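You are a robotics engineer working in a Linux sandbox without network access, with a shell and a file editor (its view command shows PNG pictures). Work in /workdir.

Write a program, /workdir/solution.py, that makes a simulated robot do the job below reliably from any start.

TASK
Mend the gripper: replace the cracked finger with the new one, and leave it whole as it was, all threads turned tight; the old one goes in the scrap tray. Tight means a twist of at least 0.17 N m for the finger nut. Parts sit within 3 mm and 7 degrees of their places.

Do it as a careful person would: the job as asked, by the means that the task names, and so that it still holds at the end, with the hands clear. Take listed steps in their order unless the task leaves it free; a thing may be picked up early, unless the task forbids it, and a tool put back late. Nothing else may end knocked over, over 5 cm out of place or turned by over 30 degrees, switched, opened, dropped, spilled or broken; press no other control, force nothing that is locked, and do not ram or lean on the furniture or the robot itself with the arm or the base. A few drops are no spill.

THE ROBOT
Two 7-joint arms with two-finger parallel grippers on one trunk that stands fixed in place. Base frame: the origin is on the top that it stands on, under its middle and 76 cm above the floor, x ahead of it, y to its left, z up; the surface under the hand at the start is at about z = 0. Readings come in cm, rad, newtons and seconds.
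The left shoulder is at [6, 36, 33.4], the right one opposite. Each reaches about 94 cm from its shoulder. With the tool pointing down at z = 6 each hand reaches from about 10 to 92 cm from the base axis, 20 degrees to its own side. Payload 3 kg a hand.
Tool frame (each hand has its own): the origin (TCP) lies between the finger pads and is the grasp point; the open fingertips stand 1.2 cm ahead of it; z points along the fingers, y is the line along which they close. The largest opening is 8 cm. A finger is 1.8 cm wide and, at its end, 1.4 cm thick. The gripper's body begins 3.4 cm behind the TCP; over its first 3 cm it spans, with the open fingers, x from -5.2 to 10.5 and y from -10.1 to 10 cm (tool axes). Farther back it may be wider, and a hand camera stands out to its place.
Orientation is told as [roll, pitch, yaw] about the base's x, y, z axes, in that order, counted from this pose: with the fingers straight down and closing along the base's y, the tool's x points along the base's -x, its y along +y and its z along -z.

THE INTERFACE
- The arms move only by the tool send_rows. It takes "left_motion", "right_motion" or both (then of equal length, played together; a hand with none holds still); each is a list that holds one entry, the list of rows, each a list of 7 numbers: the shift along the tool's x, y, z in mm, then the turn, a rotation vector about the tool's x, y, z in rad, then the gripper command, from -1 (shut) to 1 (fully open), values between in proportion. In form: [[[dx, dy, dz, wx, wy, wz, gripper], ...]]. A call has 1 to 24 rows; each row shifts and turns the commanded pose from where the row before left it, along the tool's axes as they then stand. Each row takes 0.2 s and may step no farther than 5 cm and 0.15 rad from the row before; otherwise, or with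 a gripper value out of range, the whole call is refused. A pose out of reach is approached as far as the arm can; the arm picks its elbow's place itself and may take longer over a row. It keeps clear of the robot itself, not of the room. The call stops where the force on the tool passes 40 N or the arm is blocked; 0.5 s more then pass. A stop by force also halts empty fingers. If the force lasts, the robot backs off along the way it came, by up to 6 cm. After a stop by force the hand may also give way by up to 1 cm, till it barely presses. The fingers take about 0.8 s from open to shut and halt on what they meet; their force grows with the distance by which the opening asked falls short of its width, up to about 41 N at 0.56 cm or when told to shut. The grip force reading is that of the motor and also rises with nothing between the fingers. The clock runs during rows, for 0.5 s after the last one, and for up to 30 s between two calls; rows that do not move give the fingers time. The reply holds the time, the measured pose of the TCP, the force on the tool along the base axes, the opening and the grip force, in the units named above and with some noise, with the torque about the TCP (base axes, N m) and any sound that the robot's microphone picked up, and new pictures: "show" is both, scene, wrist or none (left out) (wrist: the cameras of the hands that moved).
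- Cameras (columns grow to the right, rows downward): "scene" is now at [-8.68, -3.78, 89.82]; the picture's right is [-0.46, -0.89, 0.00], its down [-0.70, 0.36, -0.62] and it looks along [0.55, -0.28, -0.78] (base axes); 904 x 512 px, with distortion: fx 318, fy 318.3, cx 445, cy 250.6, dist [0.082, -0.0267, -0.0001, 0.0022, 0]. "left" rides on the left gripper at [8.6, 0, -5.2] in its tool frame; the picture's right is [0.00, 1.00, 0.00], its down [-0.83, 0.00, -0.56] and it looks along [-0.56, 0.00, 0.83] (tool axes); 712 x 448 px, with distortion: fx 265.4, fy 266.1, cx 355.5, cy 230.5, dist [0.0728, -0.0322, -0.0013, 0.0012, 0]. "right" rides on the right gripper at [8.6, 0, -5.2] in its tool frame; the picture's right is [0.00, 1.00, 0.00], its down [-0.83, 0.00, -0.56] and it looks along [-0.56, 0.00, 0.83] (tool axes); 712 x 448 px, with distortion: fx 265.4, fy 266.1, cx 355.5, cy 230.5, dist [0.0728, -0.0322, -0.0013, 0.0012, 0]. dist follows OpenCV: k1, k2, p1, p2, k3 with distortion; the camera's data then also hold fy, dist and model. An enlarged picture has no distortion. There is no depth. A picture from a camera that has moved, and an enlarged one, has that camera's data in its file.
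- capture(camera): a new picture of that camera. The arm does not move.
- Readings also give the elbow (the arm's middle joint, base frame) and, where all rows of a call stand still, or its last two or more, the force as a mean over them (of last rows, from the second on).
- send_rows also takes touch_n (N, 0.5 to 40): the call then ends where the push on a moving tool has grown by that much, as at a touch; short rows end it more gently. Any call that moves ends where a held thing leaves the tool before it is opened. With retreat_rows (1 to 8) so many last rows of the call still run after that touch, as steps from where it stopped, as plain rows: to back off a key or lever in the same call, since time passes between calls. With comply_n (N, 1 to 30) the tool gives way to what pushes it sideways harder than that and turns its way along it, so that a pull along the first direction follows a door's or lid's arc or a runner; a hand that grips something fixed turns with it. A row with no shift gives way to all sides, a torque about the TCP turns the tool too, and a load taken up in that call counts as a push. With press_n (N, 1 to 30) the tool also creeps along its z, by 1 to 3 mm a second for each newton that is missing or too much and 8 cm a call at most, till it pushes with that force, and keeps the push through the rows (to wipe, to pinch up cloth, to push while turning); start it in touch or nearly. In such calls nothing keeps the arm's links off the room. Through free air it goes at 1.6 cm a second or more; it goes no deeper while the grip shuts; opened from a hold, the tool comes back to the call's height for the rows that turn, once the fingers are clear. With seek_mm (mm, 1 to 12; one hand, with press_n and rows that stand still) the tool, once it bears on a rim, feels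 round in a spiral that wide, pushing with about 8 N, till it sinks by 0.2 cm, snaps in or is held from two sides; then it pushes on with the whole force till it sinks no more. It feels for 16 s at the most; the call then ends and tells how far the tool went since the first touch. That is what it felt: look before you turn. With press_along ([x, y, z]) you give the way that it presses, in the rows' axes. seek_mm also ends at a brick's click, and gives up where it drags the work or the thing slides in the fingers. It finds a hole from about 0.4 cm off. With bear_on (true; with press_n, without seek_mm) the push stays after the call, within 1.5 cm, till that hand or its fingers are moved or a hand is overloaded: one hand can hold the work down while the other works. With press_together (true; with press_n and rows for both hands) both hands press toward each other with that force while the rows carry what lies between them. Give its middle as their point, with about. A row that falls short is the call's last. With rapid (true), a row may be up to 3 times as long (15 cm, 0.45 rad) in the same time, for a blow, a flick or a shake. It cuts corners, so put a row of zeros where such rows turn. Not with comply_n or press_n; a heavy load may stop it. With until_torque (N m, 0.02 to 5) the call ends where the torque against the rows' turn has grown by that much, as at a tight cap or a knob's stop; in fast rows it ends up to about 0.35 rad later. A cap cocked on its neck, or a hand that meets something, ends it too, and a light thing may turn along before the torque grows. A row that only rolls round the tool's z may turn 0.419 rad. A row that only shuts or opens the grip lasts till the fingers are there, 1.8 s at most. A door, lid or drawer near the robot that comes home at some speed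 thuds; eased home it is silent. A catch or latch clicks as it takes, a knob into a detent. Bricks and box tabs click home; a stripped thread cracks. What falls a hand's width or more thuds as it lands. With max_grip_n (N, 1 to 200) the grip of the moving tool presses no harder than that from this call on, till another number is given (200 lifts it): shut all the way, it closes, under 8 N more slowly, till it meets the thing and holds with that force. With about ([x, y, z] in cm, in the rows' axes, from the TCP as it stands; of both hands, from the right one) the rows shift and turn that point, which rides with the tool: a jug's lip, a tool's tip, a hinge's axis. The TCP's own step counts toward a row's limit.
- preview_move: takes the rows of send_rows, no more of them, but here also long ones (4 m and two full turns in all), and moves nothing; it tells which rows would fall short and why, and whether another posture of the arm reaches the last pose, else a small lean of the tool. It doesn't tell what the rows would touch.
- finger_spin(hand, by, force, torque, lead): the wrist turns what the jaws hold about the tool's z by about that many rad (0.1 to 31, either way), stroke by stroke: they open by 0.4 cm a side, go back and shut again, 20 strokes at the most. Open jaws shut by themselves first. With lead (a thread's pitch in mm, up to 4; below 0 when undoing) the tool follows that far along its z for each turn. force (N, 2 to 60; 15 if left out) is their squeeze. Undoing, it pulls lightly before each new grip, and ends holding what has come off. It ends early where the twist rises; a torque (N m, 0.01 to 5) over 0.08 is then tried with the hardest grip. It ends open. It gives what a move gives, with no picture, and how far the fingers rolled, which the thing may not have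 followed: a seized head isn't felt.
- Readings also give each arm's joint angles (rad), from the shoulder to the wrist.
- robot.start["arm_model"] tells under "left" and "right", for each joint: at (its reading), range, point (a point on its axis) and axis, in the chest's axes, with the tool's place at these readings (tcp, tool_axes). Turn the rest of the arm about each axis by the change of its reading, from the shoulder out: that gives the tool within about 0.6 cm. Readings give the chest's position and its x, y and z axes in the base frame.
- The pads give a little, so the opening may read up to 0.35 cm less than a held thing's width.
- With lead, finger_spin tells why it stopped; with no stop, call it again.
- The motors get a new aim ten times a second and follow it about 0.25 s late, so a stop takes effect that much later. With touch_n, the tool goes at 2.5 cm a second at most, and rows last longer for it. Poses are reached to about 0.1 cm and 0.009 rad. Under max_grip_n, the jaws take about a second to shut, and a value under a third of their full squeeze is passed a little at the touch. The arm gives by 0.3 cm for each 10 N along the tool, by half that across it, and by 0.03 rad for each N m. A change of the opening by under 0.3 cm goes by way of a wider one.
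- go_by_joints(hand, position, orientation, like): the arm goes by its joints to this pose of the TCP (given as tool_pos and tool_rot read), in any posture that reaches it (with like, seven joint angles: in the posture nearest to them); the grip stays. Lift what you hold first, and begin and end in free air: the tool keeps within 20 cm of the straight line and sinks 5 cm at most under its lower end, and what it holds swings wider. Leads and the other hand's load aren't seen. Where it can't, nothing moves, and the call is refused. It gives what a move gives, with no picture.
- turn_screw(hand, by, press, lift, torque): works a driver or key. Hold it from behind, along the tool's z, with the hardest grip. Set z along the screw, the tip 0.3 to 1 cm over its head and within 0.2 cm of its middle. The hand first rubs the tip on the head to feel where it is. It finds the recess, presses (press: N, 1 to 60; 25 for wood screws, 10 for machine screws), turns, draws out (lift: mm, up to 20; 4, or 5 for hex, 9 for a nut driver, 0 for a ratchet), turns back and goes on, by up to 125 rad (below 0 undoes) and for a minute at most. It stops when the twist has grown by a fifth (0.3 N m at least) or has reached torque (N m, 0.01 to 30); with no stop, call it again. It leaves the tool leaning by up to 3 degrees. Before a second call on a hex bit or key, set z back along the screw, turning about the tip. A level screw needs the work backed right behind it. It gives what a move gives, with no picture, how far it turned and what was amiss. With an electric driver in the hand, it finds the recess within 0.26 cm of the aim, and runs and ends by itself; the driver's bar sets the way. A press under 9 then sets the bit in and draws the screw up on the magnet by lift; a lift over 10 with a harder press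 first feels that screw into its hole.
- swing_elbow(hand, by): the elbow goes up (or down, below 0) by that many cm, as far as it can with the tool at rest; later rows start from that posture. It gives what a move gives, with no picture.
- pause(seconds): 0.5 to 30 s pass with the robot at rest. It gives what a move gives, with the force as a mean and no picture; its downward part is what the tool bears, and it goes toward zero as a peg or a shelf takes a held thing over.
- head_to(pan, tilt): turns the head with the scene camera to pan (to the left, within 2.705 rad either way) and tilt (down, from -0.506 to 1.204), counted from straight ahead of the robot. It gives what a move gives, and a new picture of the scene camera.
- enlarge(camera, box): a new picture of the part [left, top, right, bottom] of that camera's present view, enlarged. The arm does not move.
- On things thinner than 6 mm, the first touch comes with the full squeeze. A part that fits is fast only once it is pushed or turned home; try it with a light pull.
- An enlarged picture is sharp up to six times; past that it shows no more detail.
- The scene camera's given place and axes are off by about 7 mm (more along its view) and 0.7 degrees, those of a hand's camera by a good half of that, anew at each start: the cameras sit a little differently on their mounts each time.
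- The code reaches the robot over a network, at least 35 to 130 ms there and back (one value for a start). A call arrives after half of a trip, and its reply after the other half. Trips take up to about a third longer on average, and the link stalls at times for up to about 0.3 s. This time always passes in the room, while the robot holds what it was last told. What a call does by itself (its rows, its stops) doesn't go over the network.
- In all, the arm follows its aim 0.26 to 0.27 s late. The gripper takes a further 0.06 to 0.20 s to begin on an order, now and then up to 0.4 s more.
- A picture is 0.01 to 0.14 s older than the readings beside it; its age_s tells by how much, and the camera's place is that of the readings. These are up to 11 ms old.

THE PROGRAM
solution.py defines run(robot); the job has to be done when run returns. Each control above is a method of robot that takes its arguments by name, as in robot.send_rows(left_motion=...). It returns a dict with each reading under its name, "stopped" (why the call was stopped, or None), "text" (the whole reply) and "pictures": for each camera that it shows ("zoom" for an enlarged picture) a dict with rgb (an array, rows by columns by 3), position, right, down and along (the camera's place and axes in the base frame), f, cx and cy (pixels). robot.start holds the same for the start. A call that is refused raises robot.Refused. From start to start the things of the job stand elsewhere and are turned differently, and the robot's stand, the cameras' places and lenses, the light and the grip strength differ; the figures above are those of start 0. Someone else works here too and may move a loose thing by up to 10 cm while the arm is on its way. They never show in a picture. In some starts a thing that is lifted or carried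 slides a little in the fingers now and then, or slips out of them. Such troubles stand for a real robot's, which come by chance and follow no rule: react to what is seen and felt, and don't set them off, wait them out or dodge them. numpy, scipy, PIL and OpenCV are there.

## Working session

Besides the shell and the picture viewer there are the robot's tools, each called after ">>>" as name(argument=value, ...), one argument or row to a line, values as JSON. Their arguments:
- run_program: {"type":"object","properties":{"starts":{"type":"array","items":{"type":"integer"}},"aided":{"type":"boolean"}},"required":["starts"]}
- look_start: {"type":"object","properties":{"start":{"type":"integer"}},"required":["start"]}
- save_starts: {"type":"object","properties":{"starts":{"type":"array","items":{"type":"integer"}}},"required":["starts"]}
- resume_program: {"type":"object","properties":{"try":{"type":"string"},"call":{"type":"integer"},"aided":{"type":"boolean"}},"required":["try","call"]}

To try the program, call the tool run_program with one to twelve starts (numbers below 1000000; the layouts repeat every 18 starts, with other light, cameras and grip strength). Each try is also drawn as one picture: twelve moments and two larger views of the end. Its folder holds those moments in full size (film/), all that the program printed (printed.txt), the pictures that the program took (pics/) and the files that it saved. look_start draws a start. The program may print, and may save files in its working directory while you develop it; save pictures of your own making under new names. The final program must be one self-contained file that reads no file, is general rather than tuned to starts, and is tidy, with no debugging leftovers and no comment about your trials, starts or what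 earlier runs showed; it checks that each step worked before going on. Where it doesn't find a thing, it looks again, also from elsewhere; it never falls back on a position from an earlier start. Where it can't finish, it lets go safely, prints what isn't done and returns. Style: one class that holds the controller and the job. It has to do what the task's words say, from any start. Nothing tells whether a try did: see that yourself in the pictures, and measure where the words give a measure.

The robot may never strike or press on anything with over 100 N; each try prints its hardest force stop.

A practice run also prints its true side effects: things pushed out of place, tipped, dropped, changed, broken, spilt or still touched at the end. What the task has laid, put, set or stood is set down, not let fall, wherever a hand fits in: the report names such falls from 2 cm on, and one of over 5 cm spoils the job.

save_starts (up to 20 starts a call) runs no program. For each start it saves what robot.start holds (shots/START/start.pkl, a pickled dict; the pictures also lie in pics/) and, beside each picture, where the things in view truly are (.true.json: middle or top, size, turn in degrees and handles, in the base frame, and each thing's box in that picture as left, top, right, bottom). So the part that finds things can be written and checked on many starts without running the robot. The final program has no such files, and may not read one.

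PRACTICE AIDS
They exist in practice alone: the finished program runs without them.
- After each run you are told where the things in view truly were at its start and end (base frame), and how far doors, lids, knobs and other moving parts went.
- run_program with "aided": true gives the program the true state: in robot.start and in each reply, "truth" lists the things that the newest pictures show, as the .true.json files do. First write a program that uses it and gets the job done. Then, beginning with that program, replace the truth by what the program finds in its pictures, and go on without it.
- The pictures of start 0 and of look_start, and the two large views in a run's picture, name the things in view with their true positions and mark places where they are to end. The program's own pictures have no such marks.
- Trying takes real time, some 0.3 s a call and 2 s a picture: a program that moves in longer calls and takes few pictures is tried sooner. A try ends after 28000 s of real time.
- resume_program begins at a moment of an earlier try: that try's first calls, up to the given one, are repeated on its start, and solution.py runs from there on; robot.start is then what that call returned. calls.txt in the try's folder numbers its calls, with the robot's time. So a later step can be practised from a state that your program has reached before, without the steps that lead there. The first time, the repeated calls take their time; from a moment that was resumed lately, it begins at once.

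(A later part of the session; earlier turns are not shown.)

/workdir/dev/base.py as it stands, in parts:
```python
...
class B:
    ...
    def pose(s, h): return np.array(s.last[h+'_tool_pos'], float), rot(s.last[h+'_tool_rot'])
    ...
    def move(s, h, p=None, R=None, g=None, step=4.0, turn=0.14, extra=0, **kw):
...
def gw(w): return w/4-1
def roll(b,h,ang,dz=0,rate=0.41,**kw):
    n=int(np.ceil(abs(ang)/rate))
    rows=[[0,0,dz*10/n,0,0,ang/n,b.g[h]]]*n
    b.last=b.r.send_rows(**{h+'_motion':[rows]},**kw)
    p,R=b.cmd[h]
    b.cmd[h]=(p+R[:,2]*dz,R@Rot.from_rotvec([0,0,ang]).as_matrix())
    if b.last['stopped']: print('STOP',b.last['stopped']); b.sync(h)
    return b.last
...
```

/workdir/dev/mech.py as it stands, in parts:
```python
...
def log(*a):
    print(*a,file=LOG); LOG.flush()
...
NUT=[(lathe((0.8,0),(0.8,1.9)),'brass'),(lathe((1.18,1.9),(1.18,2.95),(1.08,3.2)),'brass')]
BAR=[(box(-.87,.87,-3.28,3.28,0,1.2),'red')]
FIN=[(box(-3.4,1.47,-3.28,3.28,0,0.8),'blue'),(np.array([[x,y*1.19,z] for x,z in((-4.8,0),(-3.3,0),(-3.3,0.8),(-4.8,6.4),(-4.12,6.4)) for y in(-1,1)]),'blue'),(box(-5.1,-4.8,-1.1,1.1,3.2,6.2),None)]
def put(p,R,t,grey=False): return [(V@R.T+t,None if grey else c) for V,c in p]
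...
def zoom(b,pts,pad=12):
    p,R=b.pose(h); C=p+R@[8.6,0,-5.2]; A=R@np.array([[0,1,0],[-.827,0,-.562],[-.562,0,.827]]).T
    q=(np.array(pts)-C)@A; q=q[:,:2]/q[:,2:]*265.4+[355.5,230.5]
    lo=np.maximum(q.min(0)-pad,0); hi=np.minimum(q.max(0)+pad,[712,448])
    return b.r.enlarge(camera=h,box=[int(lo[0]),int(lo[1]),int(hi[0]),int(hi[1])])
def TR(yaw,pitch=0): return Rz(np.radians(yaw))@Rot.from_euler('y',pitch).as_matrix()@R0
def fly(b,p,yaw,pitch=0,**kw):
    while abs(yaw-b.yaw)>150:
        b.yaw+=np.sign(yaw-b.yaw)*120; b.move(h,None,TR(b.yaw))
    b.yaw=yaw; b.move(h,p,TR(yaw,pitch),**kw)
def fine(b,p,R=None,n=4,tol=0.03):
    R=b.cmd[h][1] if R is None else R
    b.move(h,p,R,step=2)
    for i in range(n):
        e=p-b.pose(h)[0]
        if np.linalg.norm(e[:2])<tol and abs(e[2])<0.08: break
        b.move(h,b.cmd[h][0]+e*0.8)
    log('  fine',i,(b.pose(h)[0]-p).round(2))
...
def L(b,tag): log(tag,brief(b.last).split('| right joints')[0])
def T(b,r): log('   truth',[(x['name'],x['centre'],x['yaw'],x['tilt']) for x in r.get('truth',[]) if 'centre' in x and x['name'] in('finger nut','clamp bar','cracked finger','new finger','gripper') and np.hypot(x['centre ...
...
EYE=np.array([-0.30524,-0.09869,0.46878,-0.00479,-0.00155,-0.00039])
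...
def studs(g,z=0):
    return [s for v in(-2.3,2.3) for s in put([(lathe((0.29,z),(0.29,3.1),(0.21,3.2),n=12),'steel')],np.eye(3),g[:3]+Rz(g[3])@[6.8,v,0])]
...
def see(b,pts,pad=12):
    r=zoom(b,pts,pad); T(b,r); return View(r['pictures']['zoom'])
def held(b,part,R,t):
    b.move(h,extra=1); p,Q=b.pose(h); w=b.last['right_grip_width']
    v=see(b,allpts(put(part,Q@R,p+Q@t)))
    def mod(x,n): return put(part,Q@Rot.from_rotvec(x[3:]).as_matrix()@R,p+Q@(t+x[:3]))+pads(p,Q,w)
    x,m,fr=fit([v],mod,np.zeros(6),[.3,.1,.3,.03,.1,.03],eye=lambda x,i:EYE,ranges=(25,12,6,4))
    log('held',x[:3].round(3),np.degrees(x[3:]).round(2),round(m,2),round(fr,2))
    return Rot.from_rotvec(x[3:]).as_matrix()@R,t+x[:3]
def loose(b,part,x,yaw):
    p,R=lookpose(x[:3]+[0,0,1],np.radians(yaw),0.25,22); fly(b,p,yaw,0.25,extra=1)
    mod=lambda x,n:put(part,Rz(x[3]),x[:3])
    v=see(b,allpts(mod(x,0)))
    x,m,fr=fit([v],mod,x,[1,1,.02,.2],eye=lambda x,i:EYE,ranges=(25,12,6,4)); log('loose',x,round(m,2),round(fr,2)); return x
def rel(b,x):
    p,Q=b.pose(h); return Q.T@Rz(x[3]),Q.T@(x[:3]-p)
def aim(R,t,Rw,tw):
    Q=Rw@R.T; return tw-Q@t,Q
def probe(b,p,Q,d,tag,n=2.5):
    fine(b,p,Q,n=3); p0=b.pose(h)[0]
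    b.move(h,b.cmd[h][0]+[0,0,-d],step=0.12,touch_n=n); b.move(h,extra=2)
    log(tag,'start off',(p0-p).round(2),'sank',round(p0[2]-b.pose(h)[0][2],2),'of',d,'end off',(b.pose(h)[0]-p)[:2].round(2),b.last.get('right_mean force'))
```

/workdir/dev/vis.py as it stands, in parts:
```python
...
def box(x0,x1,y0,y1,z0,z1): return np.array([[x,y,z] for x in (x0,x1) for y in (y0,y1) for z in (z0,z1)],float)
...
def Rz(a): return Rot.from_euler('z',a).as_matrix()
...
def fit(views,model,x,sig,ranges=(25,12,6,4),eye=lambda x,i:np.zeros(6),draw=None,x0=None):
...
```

View /workdir/start0/pics/000_scene.png

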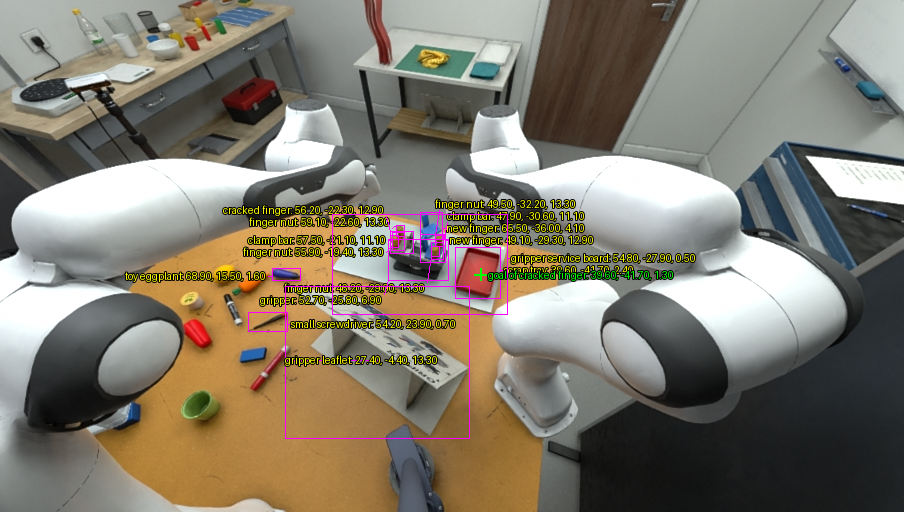

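```bash
cd /workdir; ls runs/008_start0 runs/008_start0/pics runs/008_start0/film; tail -5 runs/008_start0/calls.txt; cat runs/008_start0/log.txt; tail -5 runs/007_start0/calls.txt
```

```text
runs/008_start0:
calls.txt
film
film.png
log.txt
pics
printed.txt
solution.py

runs/008_start0/film:
00_0s.png
01_24s.png
02_50s.png
03_74s.png
04_99s.png
05_126s.png
06_149s.png
07_188s.png
08_238s.png
09_295s.png
10_369s.png
11_451s.png

runs/008_start0/pics:
229_zoom.json
229_zoom.png
239_zoom.json
239_zoom.png
242_zoom.json
242_zoom.png
286_zoom.json
286_zoom.png
295_zoom.json
295_zoom.png
302_zoom.json
302_zoom.png
312_zoom.json
312_zoom.png
325_zoom.json
325_zoom.png
335_zoom.json
335_zoom.png
342_zoom.json
342_zoom.png
295 447.5 s send_rows
296 448.7 s send_rows
297 449.9 s send_rows
298 451.1 s send_rows
299 451.1 s enlarge
tip t: 319.2 | tool_pos: [72.93, -21.99, 2.15] | tool_rot: [0.0, 0.0, 2.356] | ft_force: [0.0, -0.1, -0.4] | ft_torque: [-0.01, 0.03, 0.0] | grip_width: 0.9 | gripper_force: 0.1 
tip t: 320.4 | tool_pos: [72.93, -21.99, 2.15] | tool_rot: [0.0, 0.0, 2.356] | ft_force: [-0.7, -0.5, 0.6] | mean force: [0.0, -0.36, 0.31] | ft_torque: [-0.03, 0.02, -0.02] | grip_width: 0.9 | gripper_force: 0.1 
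+2mm t: 321.6 | tool_pos: [72.94, -21.98, 2.15] | tool_rot: [0.0, 0.0, 2.356] | ft_force: [-2.5, -0.3, 3.6] | mean force: [-2.4, -0.05, 4.11] | ft_torque: [0.02, 0.04, 0.0] | grip_width: 0.89 | gripper_force: 0.1 
zero t: 322.7 | tool_pos: [72.94, -21.98, 2.15] | tool_rot: [0.0, 0.0, 2.356] | ft_force: [-1.8, 0.0, 4.4] | mean force: [-1.88, -0.48, 4.36] | ft_torque: [0.02, 0.06, 0.03] | grip_width: 0.89 | gripper_force: 0.2 
zero t: 323.9 | tool_pos: [72.94, -21.98, 2.15] | tool_rot: [0.0, 0.0, 2.356] | ft_force: [-1.4, -0.7, 3.8] | mean force: [-1.86, -0.42, 4.26] | ft_torque: [0.02, 0.01, 0.02] | grip_width: 0.89 | gripper_force: 0.1 
zero t: 325.1 | tool_pos: [72.94, -21.98, 2.15] | tool_rot: [0.0, 0.0, 2.356] | ft_force: [-1.7, -0.4, 4.3] | mean force: [-1.77, -0.64, 4.11] | ft_torque: [0.03, -0.01, -0.01] | grip_width: 0.89 | gripper_force: 0.1 
up 5 t: 326.1 | tool_pos: [72.84, -21.88, 6.73] | tool_rot: [0.0, 0.0, 2.356] | ft_force: [0.6, -0.5, -0.4] | ft_torque: [0.0, 0.02, -0.03] | grip_width: 0.9 | gripper_force: 0.0 
   truth [('new finger', [65.4, -36.1, 4.1], -168.0, 0), ('clamp bar', [66.8, -7.4, 1.5], 46.0, 0), ('finger nut', [75.9, -15.2, 2.5], 123.0, 0), ('finger nut', [72.4, -11.7, 2.5], 123.0, 0), ('cracked finger', [39.5, -41.4, 4.5], 46.0, 0), ('gripper', [52.7, -25.7, 6.9], 46.0, 0)]
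loose [ 63.609 -36.401   0.833  -2.934] 0.25 0.99
  fine 3 [-0.09 -0.02 -0.09]
new t: 338.4 | tool_pos: [67.93, -35.48, 6.46] | tool_rot: [0.0, 0.001, 0.214] | ft_force: [0.3, 0.0, 0.3] | mean force: [-0.08, -0.1, -0.12] | ft_torque: [0.02, 0.02, 0.03] | grip_width: 2.35 | gripper_force: 40.6 
   truth [('new finger', [65.7, -36.0, 21.7], -168.0, 0), ('clamp bar', [66.8, -7.4, 1.5], 46.0, 0), ('finger nut', [75.9, -15.2, 2.5], 123.0, 0), ('finger nut', [72.4, -11.7, 2.5], 123.0, 0), ('cracked finger', [39.5, -41.4, 4.5], 46.0, 0), ('gripper', [52.7, -25.7, 6.9], 46.0, 0)]
held [ 0.023  0.128 -0.033] [0.11 0.91 0.11] 0.11 0.97
   truth [('new finger', [56.0, -22.1, 20.3], 46.0, 1), ('clamp bar', [66.8, -7.4, 1.5], 46.0, 0), ('finger nut', [75.9, -15.2, 2.5], 123.0, 0), ('finger nut', [72.4, -11.7, 2.5], 123.0, 0), ('cracked finger', [39.5, -41.4, 4.5], 46.0, 0), ('gripper', [52.7, -25.7, 6.9], 46.0, 0)]
held [-0.044 -0.159 -0.001] [-0.16 -0.38 -0.02] 0.15 0.82
  fine 0 [ 0.02 -0.    0.07]
probe 0 0 0 start off [ 0.02 -0.    0.07] sank 0.94 of 0.9 end off [-0.01 -0.07] [0.09, -0.19, -0.67]
  fine 2 [ 0.06  0.09 -0.01]
probe 0.1 0 0 start off [ 0.06  0.09 -0.01] sank 0.84 of 0.9 end off [ 0.   -0.02] [0.12, -0.27, -0.62]
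  fine 2 [-0.04  0.05  0.08]
probe -0.1 0 0 start off [-0.04  0.05  0.08] sank 0.92 of 0.9 end off [-0.02  0.05] [0.73, 0.88, -0.23]
  fine 2 [ 0.03  0.01 -0.01]
probe 0 0.1 0 start off [ 0.03  0.01 -0.01] sank 0.48 of 0.9 end off [-0.02 -0.09] [0.72, -0.12, -0.59]
  fine 2 [-0.02 -0.    0.  ]
probe 0 -0.1 0 start off [-0.02 -0.    0.  ] sank 0.77 of 0.9 end off [-0.02  0.01] [-0.14, -0.02, -0.92]
  fine 2 [-0.05 -0.02 -0.02]
probe 0.17 0 0 start off [-0.05 -0.02 -0.02] sank 0.33 of 0.9 end off [-0.01 -0.02] [-1.43, -1.5, 0.23]
   truth [('new finger', [56.2, -22.0, 17.3], 46.0, 0), ('clamp bar', [66.8, -7.4, 1.5], 46.0, 0), ('finger nut', [75.9, -15.2, 2.5], 123.0, 0), ('finger nut', [72.4, -11.7, 2.5], 123.0, 0), ('cracked finger', [39.5, -41.4, 4.5], 46.0, 0), ('gripper', [52.7, -25.7, 6.9], 46.0, 0)]
held [ 0.031  0.019 -0.032] [0.22 0.   0.16] 0.12 0.86
  fine 2 [-0.06  0.13 -0.04]
probe -0.17 0 0 start off [-0.06  0.13 -0.04] sank 0.29 of 0.9 end off [0.04 0.09] [0.19, 0.34, -0.26]
   truth [('new finger', [56.0, -22.1, 17.2], 46.0, 0), ('clamp bar', [66.8, -7.4, 1.5], 46.0, 0), ('finger nut', [75.9, -15.2, 2.5], 123.0, 0), ('finger nut', [72.4, -11.7, 2.5], 123.0, 0), ('cracked finger', [39.5, -41.4, 4.5], 46.0, 0), ('gripper', [52.7, -25.7, 6.9], 46.0, 0)]
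held [-0.01  -0.012 -0.021] [-0.11  0.13 -0.01] 0.15 0.85
  fine 1 [-0.02 -0.01  0.07]
probe 0 0.17 0 start off [-0.02 -0.01  0.07] sank 0.89 of 0.9 end off [ 0.1  -0.07] [0.0, -0.45, -0.61]
   truth [('new finger', [56.1, -22.0, 16.7], 46.0, 1), ('clamp bar', [66.8, -7.4, 1.5], 46.0, 0), ('finger nut', [75.9, -15.2, 2.5], 123.0, 0), ('finger nut', [72.4, -11.7, 2.5], 123.0, 0), ('cracked finger', [39.5, -41.4, 4.5], 46.0, 0), ('gripper', [52.7, -25.7, 6.9], 46.0, 0)]
held [-0.016  0.009  0.052] [-0.08  0.02  0.01] 0.13 0.87
  fine 2 [-0.03  0.01  0.  ]
probe 0 -0.17 0 start off [-0.03  0.01  0.  ] sank 0.26 of 0.9 end off [ 0.   -0.09] [-0.03, -0.1, 0.26]
   truth [('new finger', [56.3, -22.3, 17.2], 46.0, 1), ('clamp bar', [66.8, -7.4, 1.5], 46.0, 0), ('finger nut', [75.9, -15.2, 2.5], 123.0, 0), ('finger nut', [72.4, -11.7, 2.5], 123.0, 0), ('cracked finger', [39.5, -41.4, 4.5], 46.0, 0), ('gripper', [52.7, -25.7, 6.9], 46.0, 0)]
held [-0.005 -0.019 -0.009] [-0.05  0.07 -0.02] 0.15 0.86
  fine 2 [-0.07  0.02  0.09]
probe 0 0 0.04 start off [-0.07  0.02  0.09] sank 0.45 of 0.9 end off [-0.03  0.08] [0.82, 0.76, -0.77]
  fine 0 [ 0.   -0.01  0.04]
probe 0.25 0 0 start off [ 0.   -0.01  0.04] sank 0.29 of 0.9 end off [-0.03 -0.06] [-0.33, -0.4, -0.1]
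   truth [('new finger', [56.2, -22.0, 17.3], 46.0, 1), ('clamp bar', [66.8, -7.4, 1.5], 46.0, 0), ('finger nut', [75.9, -15.2, 2.5], 123.0, 0), ('finger nut', [72.4, -11.7, 2.5], 123.0, 0), ('cracked finger', [39.5, -41.4, 4.5], 46.0, 0), ('gripper', [52.7, -25.7, 6.9], 46.0, 0)]
held [ 0.026  0.012 -0.01 ] [ 0.14 -0.07 -0.01] 0.14 0.86
  fine 2 [-0.01  0.07  0.03]
probe 0 0.25 0 start off [-0.01  0.07  0.03] sank 0.28 of 0.9 end off [-0.01  0.06] [-0.06, -0.33, 0.15]
   truth [('new finger', [55.9, -21.9, 17.3], 45.0, 0), ('clamp bar', [66.8, -7.4, 1.5], 46.0, 0), ('finger nut', [75.9, -15.2, 2.5], 123.0, 0), ('finger nut', [72.4, -11.7, 2.5], 123.0, 0), ('cracked finger', [39.5, -41.4, 4.5], 46.0, 0), ('gripper', [52.7, -25.7, 6.9], 46.0, 0)]
held [-0.028 -0.009 -0.003] [0.06 0.02 0.05] 0.16 0.86
  fine 0 [-0.02  0.   -0.08]
seat start off [-0.02  0.   -0.08] sank 3.37 of 3.8 end off [-0.09 -0.02] [0.06, 0.04, 0.38]
   truth [('new finger', [56.0, -22.1, 12.9], 46.0, 0), ('clamp bar', [66.8, -7.4, 1.5], 46.0, 0), ('finger nut', [75.9, -15.2, 2.5], 123.0, 0), ('finger nut', [72.4, -11.7, 2.5], 123.0, 0), ('cracked finger', [39.5, -41.4, 4.5], 46.0, 0), ('gripper', [52.7, -25.7, 6.9], 46.0, 0)]
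176 308.4 s enlarge
177 309.6 s send_rows
178 309.7 s enlarge
179 312.9 s send_rows
180 313.0 s capture
```

```bash
cd /workdir; cat > dev/e9.py <<'EOF'
def campose(pic):
    A=np.array([pic['right'],pic['down'],pic['along']],float).T
    M=np.array([[0,1,0],[-.827,0,-.562],[-.562,0,.827]]).T
    return A,M
def run(robot):
    b=B(robot); b.yaw=45; b.g[h]=gw(3.6)
    g=np.array([52.67,-25.69,9.625,np.radians(45.7)]); g[:2]=np.array([57.335,-20.81])-(Rz(g[3])@[6.8,0,0])[:2]
    G=lambda u,v,z:g[:3]+Rz(g[3])@[u,v,z]
    def refit(withbar):
        vs=[]
        for (u,v,z,yaw,pitch) in [(6.8,3,16,-45,0.1),(6.8,-3,16,135,0.1)]:
            fly(b,G(u,v,z),yaw,pitch,extra=2); vs.append(see(b,[G(*p) for p in box(2,9,-4,4,0,6)]))
        def mod(x,n):
            Q=Rz(x[3]); o=x[:3]+Q@[6.8,0,0]
            return put(FIN,Q,o)+(put(BAR,Q,o+[0,0,.8]) if withbar else [])+studs(x,2.0 if withbar else .8)
        x,m,fr=fit(vs,mod,g,[1,1,.3,.1],eye=lambda x,i:EYE,ranges=(20,10,5,4)); log('refit',x,m,fr); g[:]=x
    refit(False)
    x=loose(b,BAR,np.array([66.8,-7.4,0.83,np.radians(46)]),45)
    pg=x[:3]+[0,0,1.6]
    fly(b,pg+[0,0,4],np.degrees(x[3]),0.2,g=1); fine(b,pg); R,t=rel(b,x); b.move(h,g=-1,max_grip_n=30); L(b,'bar')
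    b.move(h,np.r_[pg[:2],22]); R,t=held(b,BAR,R,t)
    p,Q=aim(R,t,Rz(g[3]),G(6.8,0,3.5)); b.move(h,p+[0,0,5],Q); b.yaw=45; R,t=held(b,BAR,R,t)
    p,Q=aim(R,t,Rz(g[3]),G(6.8,0,3.5)); probe(b,p,Q,3.0,'bar seat',n=4); L(b,'bar down')
    b.move(h,g=1,extra=1); b.move(h,b.cmd[h][0]+[0,0,10]); 
    refit(True)
    x=loose(b,NUT,np.array([75.9,-15.2,0.83,0]),45)
    pg=x[:3]+[0,0,3.3]
    fly(b,pg+[0,0,4],135,0,g=gw(3.4)); fine(b,pg); R,t=rel(b,x); b.move(h,g=-1,max_grip_n=25); L(b,'nut')
    b.move(h,np.r_[pg[:2],22]); R,t=held(b,NUT,R,t)
    fly(b,G(6.8,-2.3,12),135); R,t=held(b,NUT,R,t)
    Q=TR(135); p=G(6.8,-2.3,3.5)-Q@t
    probe(b,p,Q,1.3,'nut seat',n=3); L(b,'nut down'); T(b,zoom(b,[G(*p) for p in box(5,9,-4,0,2,6)]))
    b.move(h,g=gw(3.1),extra=1); T(b,zoom(b,[G(*p) for p in box(5,9,-4,0,2,6)]))
    z=b.pose(h)[0][2]
    b.move(h,None,TR(200)); fine(b,np.r_[G(6.8,-2.3,0)[:2],z]); S=4.8
    for i in range(13):
        b.move(h,g=-1,max_grip_n=20); L(b,'grip')
        roll(b,h,S,dz=S/62.8,until_torque=0.1); L(b,'stroke'); T(b,zoom(b,[G(*p) for p in box(5,9,-4,0,2,6)]))
        if b.last['stopped']: break
        b.move(h,g=gw(3.1)); roll(b,h,-S)
    for i in range(3): b.move(h,extra=1); L(b,'still')
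EOF
cat dev/base.py dev/vis.py dev/mech.py dev/e9.py > solution.py
```

```text
(no output)
```

>>> resume_program(
  try="008_start0",
  call=299,
  aided=true,
)

```text
start 0: the program ran to its end; ended at 619 s after 112 calls; force stops 0; side effects: grip nut0 is still touched; picture: runs/010_start0/film.png
truly, at the start (base frame, cm): new finger middle [65.5, -36.0, 4.1], turned -168.0 degrees; clamp bar middle [57.5, -21.1, 11.1], turned 45.0 degrees; new finger middle [49.1, -29.3, 12.9], turned -135.0 degrees; clamp bar middle [47.9, -30.6, 11.1], turned 45.0 degrees; finger nut middle [59.1, -22.6, 13.3], turned 45.0 degrees; finger nut middle [55.9, -19.4, 13.3], turned 45.0 degrees; finger nut middle [49.5, -32.2, 13.3], turned 45.0 degrees; finger nut middle [46.2, -29.0, 13.3], turned 45.0 degrees; cracked finger middle [56.2, -22.3, 12.9], turned 45.0 degrees; scrap tray top [39.6, -41.7, 1.3], turned 45.0 degrees; scrap tray middle [39.6, -41.7, 2.4], turned 45.0 degrees; gripper middle [52.7, -25.8, 6.9], turned 45.0 degrees; gripper leaflet middle [27.4, -4.4, 13.3], turned 30.0 degrees; gripper service board middle [54.8, -27.9, 0.5], turned 45.0 degrees; toy eggplant middle [68.9, 15.5, 1.6], turned 54.0 degrees; small screwdriver middle [54.2, 23.9, 0.7], turned 92.0 degrees
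truly, at the end (base frame, cm): new finger middle [56.0, -22.1, 12.9], turned 47.0 degrees; clamp bar middle [57.3, -20.8, 11.1], turned 47.0 degrees; new finger middle [49.2, -29.3, 12.9], turned -133.0 degrees; clamp bar middle [48.0, -30.6, 11.1], turned 47.0 degrees; finger nut middle [59.0, -22.3, 13.3], turned -71.0 degrees; finger nut middle [72.4, -11.8, 2.5], turned 123.0 degrees; finger nut middle [49.6, -32.2, 13.3], turned 47.0 degrees; finger nut middle [46.3, -29.0, 13.3], turned 47.0 degrees; cracked finger middle [39.5, -41.4, 4.5], turned 46.0 degrees; scrap tray top [39.5, -41.8, 1.3], turned 45.0 degrees; gripper middle [52.6, -25.7, 6.9], turned 47.0 degrees; gripper service board middle [54.7, -28.0, 0.5], turned 45.0 degrees; scrap tray middle [39.5, -41.8, 2.4], turned 45.0 degrees; gripper leaflet middle [27.4, -4.4, 13.3], turned 30.0 degrees; flat wooden bar middle [45.5, 28.6, 0.8], turned 72.0 degrees; small play cup middle [36.1, 39.9, 3.0], turned 45.0 degrees
STOP stopped in row 24 (right hand): the force on the tool changed by as much as was asked; the commanded pose now lies on the row's line, as far along as the tool got
STOP stopped in row 8 (right hand): the force on the tool changed by as much as was asked; the commanded pose now lies on the row's line, as far along as the tool got
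STOP stopped in row 12 (right hand): the torque grew by the amount asked; the commanded pose is now the measured one
```

```bash
cd /workdir; cut -c1-330 runs/010_start0/log.txt | sed -e "s/('new finger'[^)]*), //; s/('cracked finger'[^)]*), //"; tail -45 runs/010_start0/calls.txt | tr '\n' ';'
```

```text
   truth [('clamp bar', [66.8, -7.4, 1.5], 46.0, 0), ('finger nut', [75.9, -15.2, 2.5], 123.0, 0), ('finger nut', [72.4, -11.7, 2.5], 123.0, 0), ('gripper', [52.7, -25.7, 6.9], 46.0, 0)]
   truth [('clamp bar', [66.8, -7.4, 1.5], 46.0, 0), ('finger nut', [75.9, -15.2, 2.5], 123.0, 0), ('finger nut', [72.4, -11.7, 2.5], 123.0, 0), ('gripper', [52.7, -25.7, 6.9], 46.0, 0)]
refit [ 52.507 -25.657   9.661   0.799] 0.663309329157474 0.8211678832116789
   truth [('clamp bar', [66.8, -7.4, 1.5], 46.0, 0), ('finger nut', [75.9, -15.2, 2.5], 123.0, 0), ('finger nut', [72.4, -11.7, 2.5], 123.0, 0), ('gripper', [52.7, -25.7, 6.9], 46.0, 0)]
loose [66.739 -7.295  0.906  0.794] 0.56 0.95
  fine 3 [0.08 0.05 0.03]
bar t: 471.7 | tool_pos: [66.79, -7.44, 2.36] | tool_rot: [-0.002, 0.204, 0.794] | ft_force: [0.6, 0.0, -0.3] | mean force: [-0.51, 0.23, 0.78] | ft_torque: [0.02, -0.04, 0.01] | grip_width: 6.55 | gripper_force: 24.4 
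   truth [('clamp bar', [66.4, -7.2, 21.3], 46.0, 0), ('finger nut', [75.9, -15.3, 2.5], 123.0, 0), ('finger nut', [72.5, -11.8, 2.5], 123.0, 0), ('gripper', [52.7, -25.7, 6.9], 46.0, 0)]
held [-0.139  0.113 -0.223] [0.37 1.8  0.28] 0.06 0.93
   truth [('clamp bar', [57.1, -20.9, 18.9], 46.0, 2), ('finger nut', [75.9, -15.3, 2.5], 123.0, 0), ('finger nut', [72.5, -11.8, 2.5], 123.0, 0), ('gripper', [52.7, -25.7, 6.9], 46.0, 0)]
held [-0.004 -0.011  0.032] [ 0.04 -0.21  0.06] 0.07 0.92
  fine 2 [0.04 0.01 0.04]
bar seat start off [0.04 0.01 0.04] sank 2.7 of 3.0 end off [ 0.01 -0.01] [0.79, 0.92, 0.07]
bar down t: 488.8 | tool_pos: [57.27, -20.98, 11.97] | tool_rot: [0.006, 0.175, 0.801] | ft_force: [1.7, 2.7, -0.1] | mean force: [0.79, 0.92, 0.07] | ft_torque: [-0.02, 0.0, -0.06] | grip_width: 6.55 | gripper_force: 24.5 
   truth [('clamp bar', [57.4, -20.9, 11.1], 46.0, 0), ('finger nut', [75.9, -15.3, 2.5], 123.0, 0), ('finger nut', [72.5, -11.8, 2.5], 123.0, 0), ('gripper', [52.7, -25.7, 6.9], 46.0, 0)]
   truth [('clamp bar', [57.4, -20.9, 11.1], 46.0, 0), ('finger nut', [75.9, -15.3, 2.5], 123.0, 0), ('finger nut', [72.5, -11.8, 2.5], 123.0, 0), ('gripper', [52.7, -25.7, 6.9], 46.0, 0)]
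refit [ 52.508 -25.655   9.606   0.798] 0.6743438763681654 0.7544827586206897
   truth [('clamp bar', [57.4, -20.9, 11.1], 46.0, 0), ('finger nut', [75.9, -15.3, 2.5], 123.0, 0), ('finger nut', [72.5, -11.8, 2.5], 123.0, 0), ('gripper', [52.7, -25.7, 6.9], 46.0, 0)]
loose [ 75.869 -15.178   0.853  -0.034] 1.24 0.42
  fine 3 [0.06 0.09 0.02]
nut t: 513.2 | tool_pos: [75.92, -15.11, 4.18] | tool_rot: [0.005, 0.001, 2.36] | ft_force: [-0.6, 0.5, 0.6] | mean force: [-0.13, 0.02, 0.27] | ft_torque: [-0.01, -0.02, -0.02] | grip_width: 2.26 | gripper_force: 23.4 
   truth [('clamp bar', [57.4, -20.9, 11.1], 46.0, 0), ('finger nut', [75.7, -15.2, 20.1], 123.0, 2), ('finger nut', [72.5, -11.8, 2.5], 123.0, 0), ('gripper', [52.7, -25.7, 6.9], 46.0, 0)]
held [-0.115  0.014  0.034] [-0.66  0.38 -0.22] 0.36 0.36
   truth [('clamp bar', [57.4, -20.9, 11.1], 46.0, 0), ('finger nut', [58.8, -22.7, 20.0], 123.0, 2), ('finger nut', [72.5, -11.8, 2.5], 123.0, 0), ('gripper', [52.7, -25.7, 6.9], 46.0, 0)]
held [ 0.051  0.014 -0.   ] [-0.94  0.51 -0.34] 0.84 0.31
  fine 2 [-0.03  0.02  0.04]
nut seat start off [-0.03  0.02  0.04] sank 0.77 of 1.3 end off [-0.02 -0.01] [-1.26, -1.91, 0.54]
nut down t: 525.9 | tool_pos: [59.0, -22.36, 15.73] | tool_rot: [0.005, 0.002, 2.359] | ft_force: [-2.2, -1.8, 0.9] | mean force: [-1.26, -1.91, 0.54] | ft_torque: [0.01, -0.05, 0.02] | grip_width: 2.24 | gripper_force: 23.1 
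   truth [('clamp bar', [57.4, -20.9, 11.1], 46.0, 0), ('finger nut', [59.1, -22.4, 14.0], 124.0, 0), ('finger nut', [72.5, -11.8, 2.5], 123.0, 0), ('gripper', [52.7, -25.7, 6.9], 46.0, 0)]
   truth [('clamp bar', [57.4, -20.9, 11.1], 46.0, 0), ('finger nut', [59.1, -22.4, 14.0], 124.0, 0), ('finger nut', [72.5, -11.8, 2.5], 123.0, 0), ('gripper', [52.7, -25.7, 6.9], 46.0, 0)]
  fine 2 [-0.01  0.02 -0.03]
grip t: 533.5 | tool_pos: [58.92, -22.47, 15.7] | tool_rot: [0.002, 0.0, -2.796] | ft_force: [0.7, -2.4, -0.5] | mean force: [1.01, -1.6, -0.12] | ft_torque: [0.0, 0.0, -0.02] | grip_width: 2.28 | gripper_force: 18.8 
stroke t: 536.5 | tool_pos: [59.06, -22.48, 15.62] | tool_rot: [0.0, 0.0, -1.318] | ft_force: [2.0, -2.1, 0.8] | ft_torque: [-0.09, -0.11, 0.0] | grip_width: 2.28 | gripper_force: 19.0 
   truth [('clamp bar', [57.3, -20.8, 11.1], 46.0, 0), ('finger nut', [59.0, -22.3, 14.0], -152.0, 0), ('finger nut', [72.5, -11.8, 2.5], 123.0, 0), ('gripper', [52.7, -25.7, 6.9], 46.0, 0)]
grip t: 542.2 | tool_pos: [58.92, -22.4, 15.62] | tool_rot: [-0.004, -0.007, -2.789] | ft_force: [-3.1, 1.8, 0.5] | mean force: [-1.63, 0.99, 0.58] | ft_torque: [0.02, 0.04, -0.01] | grip_width: 2.28 | gripper_force: 18.8 
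stroke t: 545.2 | tool_pos: [59.03, -22.44, 15.56] | tool_rot: [0.002, -0.004, -1.311] | ft_force: [3.1, 1.4, 1.0] | ft_torque: [0.1, -0.06, -0.01] | grip_width: 2.28 | gripper_force: 19.2 
   truth [('clamp bar', [57.3, -20.8, 11.1], 46.0, 0), ('finger nut', [59.0, -22.3, 13.9], -65.0, 0), ('finger nut', [72.5, -11.8, 2.5], 123.0, 0), ('gripper', [52.7, -25.7, 6.9], 46.0, 0)]
grip t: 550.9 | tool_pos: [58.87, -22.39, 15.45] | tool_rot: [0.0, -0.002, -2.791] | ft_force: [1.3, 0.5, 0.3] | mean force: [-0.17, 0.46, 0.4] | ft_torque: [0.0, 0.02, -0.02] | grip_width: 2.31 | gripper_force: 19.1 
stroke t: 554.0 | tool_pos: [59.0, -22.42, 15.37] | tool_rot: [0.003, 0.0, -1.314] | ft_force: [2.5, 0.7, -0.1] | ft_torque: [-0.05, -0.07, 0.01] | grip_width: 2.31 | gripper_force: 19.9 
   truth [('clamp bar', [57.3, -20.8, 11.1], 47.0, 0), ('finger nut', [59.0, -22.3, 13.8], 21.0, 0), ('finger nut', [72.5, -11.8, 2.5], 123.0, 0), ('gripper', [52.6, -25.6, 6.9], 47.0, 0)]
grip t: 560.0 | tool_pos: [58.83, -22.34, 15.3] | tool_rot: [0.004, -0.002, -2.791] | ft_force: [-1.3, 3.9, 0.1] | mean force: [-0.65, 1.88, 0.22] | ft_torque: [0.02, 0.0, -0.01] | grip_width: 2.31 | gripper_force: 18.7 
stroke t: 563.0 | tool_pos: [59.01, -22.45, 15.23] | tool_rot: [0.002, 0.0, -1.309] | ft_force: [3.3, 2.4, 0.0] | ft_torque: [0.01, 0.1, -0.04] | grip_width: 2.31 | gripper_force: 18.2 
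   truth [('clamp bar', [57.3, -20.8, 11.1], 47.0, 0), ('finger nut', [59.0, -22.3, 13.7], 106.0, 0), ('finger nut', [72.5, -11.8, 2.5], 123.0, 0), ('gripper', [52.6, -25.7, 6.9], 47.0, 0)]
grip t: 568.6 | tool_pos: [58.91, -22.38, 15.25] | tool_rot: [0.0, 0.0, -2.789] | ft_force: [-1.2, 3.0, 0.2] | mean force: [-0.35, 1.91, 0.39] | ft_torque: [0.04, 0.0, -0.02] | grip_width: 2.29 | gripper_force: 19.3 
stroke t: 571.6 | tool_pos: [59.05, -22.45, 15.18] | tool_rot: [0.001, 0.002, -1.311] | ft_force: [3.1, -0.2, -0.2] | ft_torque: [0.0, 0.08, 0.0] | grip_width: 2.29 | gripper_force: 19.3 
   truth [('clamp bar', [57.3, -20.8, 11.1], 46.0, 0), ('finger nut', [59.0, -22.3, 13.7], -169.0, 0), ('finger nut', [72.5, -11.8, 2.5], 123.0, 0), ('gripper', [52.7, -25.7, 6.9], 46.0, 0)]
grip t: 576.9 | tool_pos: [58.87, -22.4, 15.1] | tool_rot: [0.002, -0.005, -2.791] | ft_force: [-0.2, -0.9, 0.3] | mean force: [-0.06, -0.05, -0.1] | ft_torque: [0.0, 0.01, -0.01] | grip_width: 2.26 | gripper_force: 18.9 
stroke t: 579.8 | tool_pos: [59.04, -22.49, 15.02] | tool_rot: [0.002, 0.002, -1.316] | ft_force: [1.2, -2.7, 1.5] | ft_torque: [0.02, 0.1, -0.01] | grip_width: 2.26 | gripper_force: 18.9 
   truth [('clamp bar', [57.3, -20.8, 11.1], 46.0, 0), ('finger nut', [59.0, -22.3, 13.6], -85.0, 0), ('finger nut', [72.5, -11.8, 2.5], 123.0, 0), ('gripper', [52.7, -25.7, 6.9], 46.0, 0)]
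grip t: 585.6 | tool_pos: [58.92, -22.37, 15.04] | tool_rot: [0.0, -0.007, -2.791] | ft_force: [-1.0, 2.7, 0.8] | mean force: [-0.88, 1.95, 0.13] | ft_torque: [-0.01, 0.01, 0.02] | grip_width: 2.29 | gripper_force: 18.8 
stroke t: 588.6 | tool_pos: [59.03, -22.43, 14.95] | tool_rot: [0.002, 0.0, -1.309] | ft_force: [3.6, 2.1, 1.4] | ft_torque: [0.02, 0.08, -0.02] | grip_width: 2.29 | gripper_force: 18.7 
   truth [('clamp bar', [57.3, -20.8, 11.1], 46.0, 0), ('finger nut', [59.0, -22.3, 13.5], 2.0, 0), ('finger nut', [72.5, -11.8, 2.5], 123.0, 0), ('gripper', [52.6, -25.7, 6.9], 46.0, 0)]
grip t: 594.3 | tool_pos: [58.81, -22.41, 14.91] | tool_rot: [-0.002, -0.004, -2.794] | ft_force: [-2.4, 1.0, 0.8] | mean force: [-1.25, 0.6, 0.7] | ft_torque: [0.01, -0.01, 0.02] | grip_width: 2.31 | gripper_force: 18.7 
stroke t: 597.3 | tool_pos: [59.03, -22.45, 14.83] | tool_rot: [0.004, 0.0, -1.312] | ft_force: [3.5, 1.5, 0.8] | ft_torque: [0.01, 0.03, -0.03] | grip_width: 2.3 | gripper_force: 18.4 
   truth [('clamp bar', [57.3, -20.8, 11.1], 47.0, 0), ('finger nut', [59.0, -22.3, 13.4], 92.0, 0), ('finger nut', [72.5, -11.8, 2.5], 123.0, 0), ('gripper', [52.6, -25.7, 6.9], 46.0, 0)]
grip t: 603.6 | tool_pos: [58.85, -22.4, 14.73] | tool_rot: [0.003, -0.002, -2.794] | ft_force: [-2.7, 3.9, 0.4] | mean force: [-0.61, 1.83, -0.02] | ft_torque: [0.0, 0.02, -0.02] | grip_width: 2.26 | gripper_force: 18.7 
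stroke t: 606.7 | tool_pos: [59.02, -22.45, 14.65] | tool_rot: [0.002, 0.002, -1.309] | ft_force: [5.2, 1.3, 0.7] | ft_torque: [0.03, 0.08, 0.01] | grip_width: 2.28 | gripper_force: 19.4 
   truth [('clamp bar', [57.3, -20.8, 11.1], 47.0, 0), ('finger nut', [59.0, -22.3, 13.4], 178.0, 0), ('finger nut', [72.4, -11.8, 2.5], 123.0, 0), ('gripper', [52.6, -25.7, 6.9], 46.0, 0)]
grip t: 612.6 | tool_pos: [58.82, -22.43, 14.64] | tool_rot: [0.004, -0.004, -2.789] | ft_force: [-2.1, 1.7, 0.7] | mean force: [-1.69, 1.07, 0.81] | ft_torque: [-0.01, -0.02, -0.01] | grip_width: 2.31 | gripper_force: 19.1 
stroke t: 615.7 | tool_pos: [59.0, -22.39, 14.55] | tool_rot: [-0.002, -0.005, -1.028] | ft_force: [-2.8, 2.2, 0.6] | ft_torque: [0.06, 0.0, 0.09] | grip_width: 2.3 | gripper_force: 18.4 
   truth [('clamp bar', [57.3, -20.8, 11.1], 47.0, 0), ('finger nut', [59.0, -22.3, 13.3], -70.0, 0), ('finger nut', [72.4, -11.8, 2.5], 123.0, 0), ('gripper', [52.6, -25.7, 6.9], 47.0, 0)]
still t: 616.8 | tool_pos: [59.0, -22.39, 14.55] | tool_rot: [-0.002, -0.005, -1.03] | ft_force: [-2.8, 1.1, -0.8] | mean force: [-2.82, 1.31, 0.12] | ft_torque: [-0.04, 0.0, 0.04] | grip_width: 2.3 | gripper_force: 18.6 
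still t: 617.8 | tool_pos: [59.01, -22.39, 14.55] | tool_rot: [-0.002, -0.005, -1.03] | ft_force: [-3.0, 1.8, 0.2] | mean force: [-2.87, 1.37, 0.0] | ft_torque: [-0.04, 0.04, 0.06] | grip_width: 2.3 | gripper_force: 19.1 
still t: 618.8 | tool_pos: [59.01, -22.39, 14.55] | tool_rot: [-0.002, -0.005, -1.03] | ft_force: [-2.2, 0.6, -0.2] | mean force: [-2.5, 1.27, 0.13] | ft_torque: [-0.04, 0.02, 0.04] | grip_width: 2.3 | gripper_force: 18.9 
367 545.2 s send_rows;368 545.2 s enlarge;369 546.6 s send_rows;370 549.7 s send_rows;371 550.9 s send_rows;372 554.0 s send_rows;373 554.2 s enlarge;374 555.7 s send_rows;375 558.6 s send_rows;376 560.0 s send_rows;377 563.0 s send_rows;378 563.1 s enlarge;379 564.1 s send_rows;380 567.2 s send_rows;381 568.6 s send_rows;382 571.6 s send_rows;383 571.6 s enlarge;384 572.7 s send_rows;385 575.6 s send_rows;386 576.9 s send_rows;387 579.8 s send_rows;388 579.9 s enlarge;389 581.2 s send_rows;390 584.2 s send_rows;391 585.6 s send_rows;392 588.6 s send_rows;393 588.7 s enlarge;394 590.1 s send_rows;395 593.1 s send_rows;396 594.3 s send_rows;397 597.3 s send_rows;398 597.4 s enlarge;399 599.0 s send_rows;400 602.0 s send_rows;401 603.6 s send_rows;402 606.7 s send_rows;403 606.8 s enlarge;404 608.2 s send_rows;405 611.2 s send_rows;406 612.6 s send_rows;407 615.7 s send_rows;408 615.8 s enlarge;409 616.8 s send_rows;410 617.8 s send_rows;411 618.8 s send_rows;
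```

View /workdir/runs/010_start0/film.png

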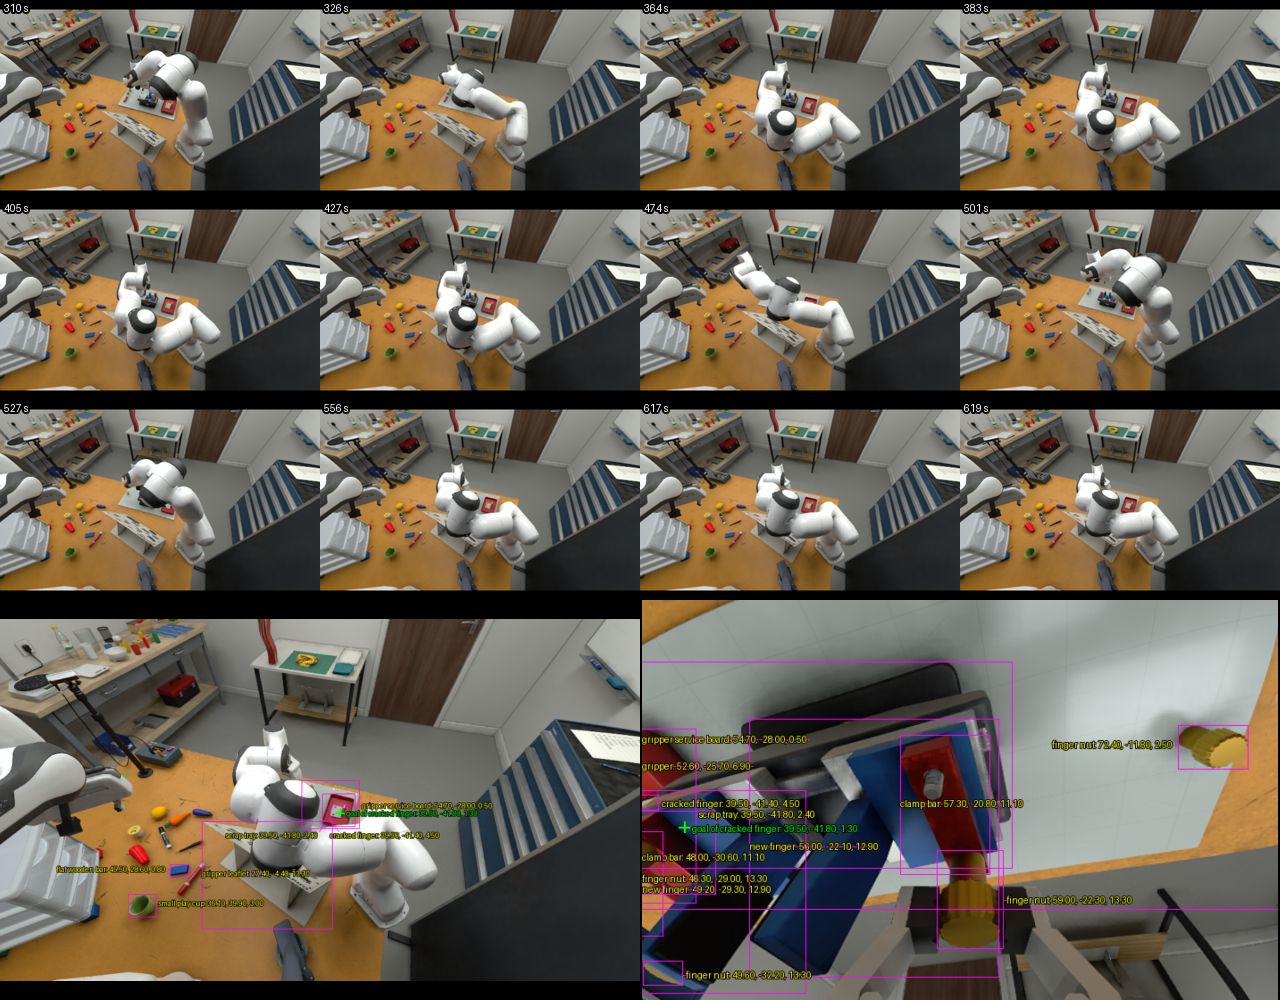

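```bash
cd /workdir; cat > dev/e10.py <<'EOF'
def tq(b,n=5):
    Ts=[];Fs=[]
    for i in range(n):
        b.move(h); Ts.append(b.last['right_ft_torque']); Fs.append(b.last['right_ft_force'])
    return np.mean(Ts,0),np.mean(Fs,0)
def TT(b):
    r=b.r.enlarge(camera='scene',box=[380,200,480,300]); r=b.r.capture(camera=h)
    return [(x['name'][:8],x['centre'],x['yaw']) for x in r['truth'] if 'centre' in x and x['name'] in('finger nut','gripper','gripper service board') and x['centre'][0]>50 and x['centre'][0]<70]
def run(robot):
    b=B(robot); b.yaw=-59; b.g[h]=-1
    p,R=b.pose(h)
    b.move(h,g=gw(3.1)); roll(b,h,-2.5); fine(b,np.r_[58.97,-22.4,14.7]); b.move(h,g=-1,max_grip_n=200,extra=1)
    log(TT(b)); log([k for k in b.last]); log(b.r.capture(camera=h)['truth'])
    for i in range(22):
        roll(b,h,0.04); t,f=tq(b,4)
        log(i,b.last['right_tool_rot'][2],t,f,b.last['right_gripper_force'],b.last.get('sound'),TT(b) if i%3==2 else '')
    log(b.last['text'])
    b.move(h,g=gw(3.1),extra=1); log(TT(b))
EOF
cat dev/base.py dev/vis.py dev/mech.py dev/e10.py > solution.py
```

```text
(no output)
```

>>> resume_program(
  try="010_start0",
  call=411,
  aided=true,
)

```text
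start 0: the program ran to its end; ended at 716 s after 135 calls; force stops 0; side effects: none; picture: runs/011_start0/film.png
truly, at the start (base frame, cm): new finger middle [65.5, -36.0, 4.1], turned -168.0 degrees; clamp bar middle [57.5, -21.1, 11.1], turned 45.0 degrees; new finger middle [49.1, -29.3, 12.9], turned -135.0 degrees; clamp bar middle [47.9, -30.6, 11.1], turned 45.0 degrees; finger nut middle [59.1, -22.6, 13.3], turned 45.0 degrees; finger nut middle [55.9, -19.4, 13.3], turned 45.0 degrees; finger nut middle [49.5, -32.2, 13.3], turned 45.0 degrees; finger nut middle [46.2, -29.0, 13.3], turned 45.0 degrees; cracked finger middle [56.2, -22.3, 12.9], turned 45.0 degrees; scrap tray top [39.6, -41.7, 1.3], turned 45.0 degrees; scrap tray middle [39.6, -41.7, 2.4], turned 45.0 degrees; gripper middle [52.7, -25.8, 6.9], turned 45.0 degrees; gripper leaflet middle [27.4, -4.4, 13.3], turned 30.0 degrees; gripper service board middle [54.8, -27.9, 0.5], turned 45.0 degrees; toy eggplant middle [68.9, 15.5, 1.6], turned 54.0 degrees; small screwdriver middle [54.2, 23.9, 0.7], turned 92.0 degrees
truly, at the end (base frame, cm): new finger middle [56.0, -22.1, 12.9], turned 47.0 degrees; clamp bar middle [57.3, -20.8, 11.1], turned 46.0 degrees; new finger middle [49.2, -29.3, 12.9], turned -134.0 degrees; clamp bar middle [47.9, -30.6, 11.1], turned 46.0 degrees; finger nut middle [59.0, -22.3, 13.3], turned -103.0 degrees; finger nut middle [72.5, -11.8, 2.5], turned 123.0 degrees; finger nut middle [49.6, -32.2, 13.3], turned 47.0 degrees; finger nut middle [46.3, -29.0, 13.3], turned 47.0 degrees; cracked finger middle [39.5, -41.4, 4.5], turned 46.0 degrees; gripper middle [52.6, -25.7, 6.9], turned 46.0 degrees; gripper service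 board middle [54.7, -28.0, 0.5], turned 45.0 degrees; scrap tray middle [39.5, -41.8, 2.4], turned 45.0 degrees; gripper leaflet middle [27.4, -4.4, 13.3], turned 30.0 degrees; flat wooden bar middle [45.5, 28.6, 0.8], turned 72.0 degrees; small play cup middle [36.1, 39.9, 3.0], turned 45.0 degrees; marker middle [39.9, 24.5, 0.9], turned 128.0 degrees
```

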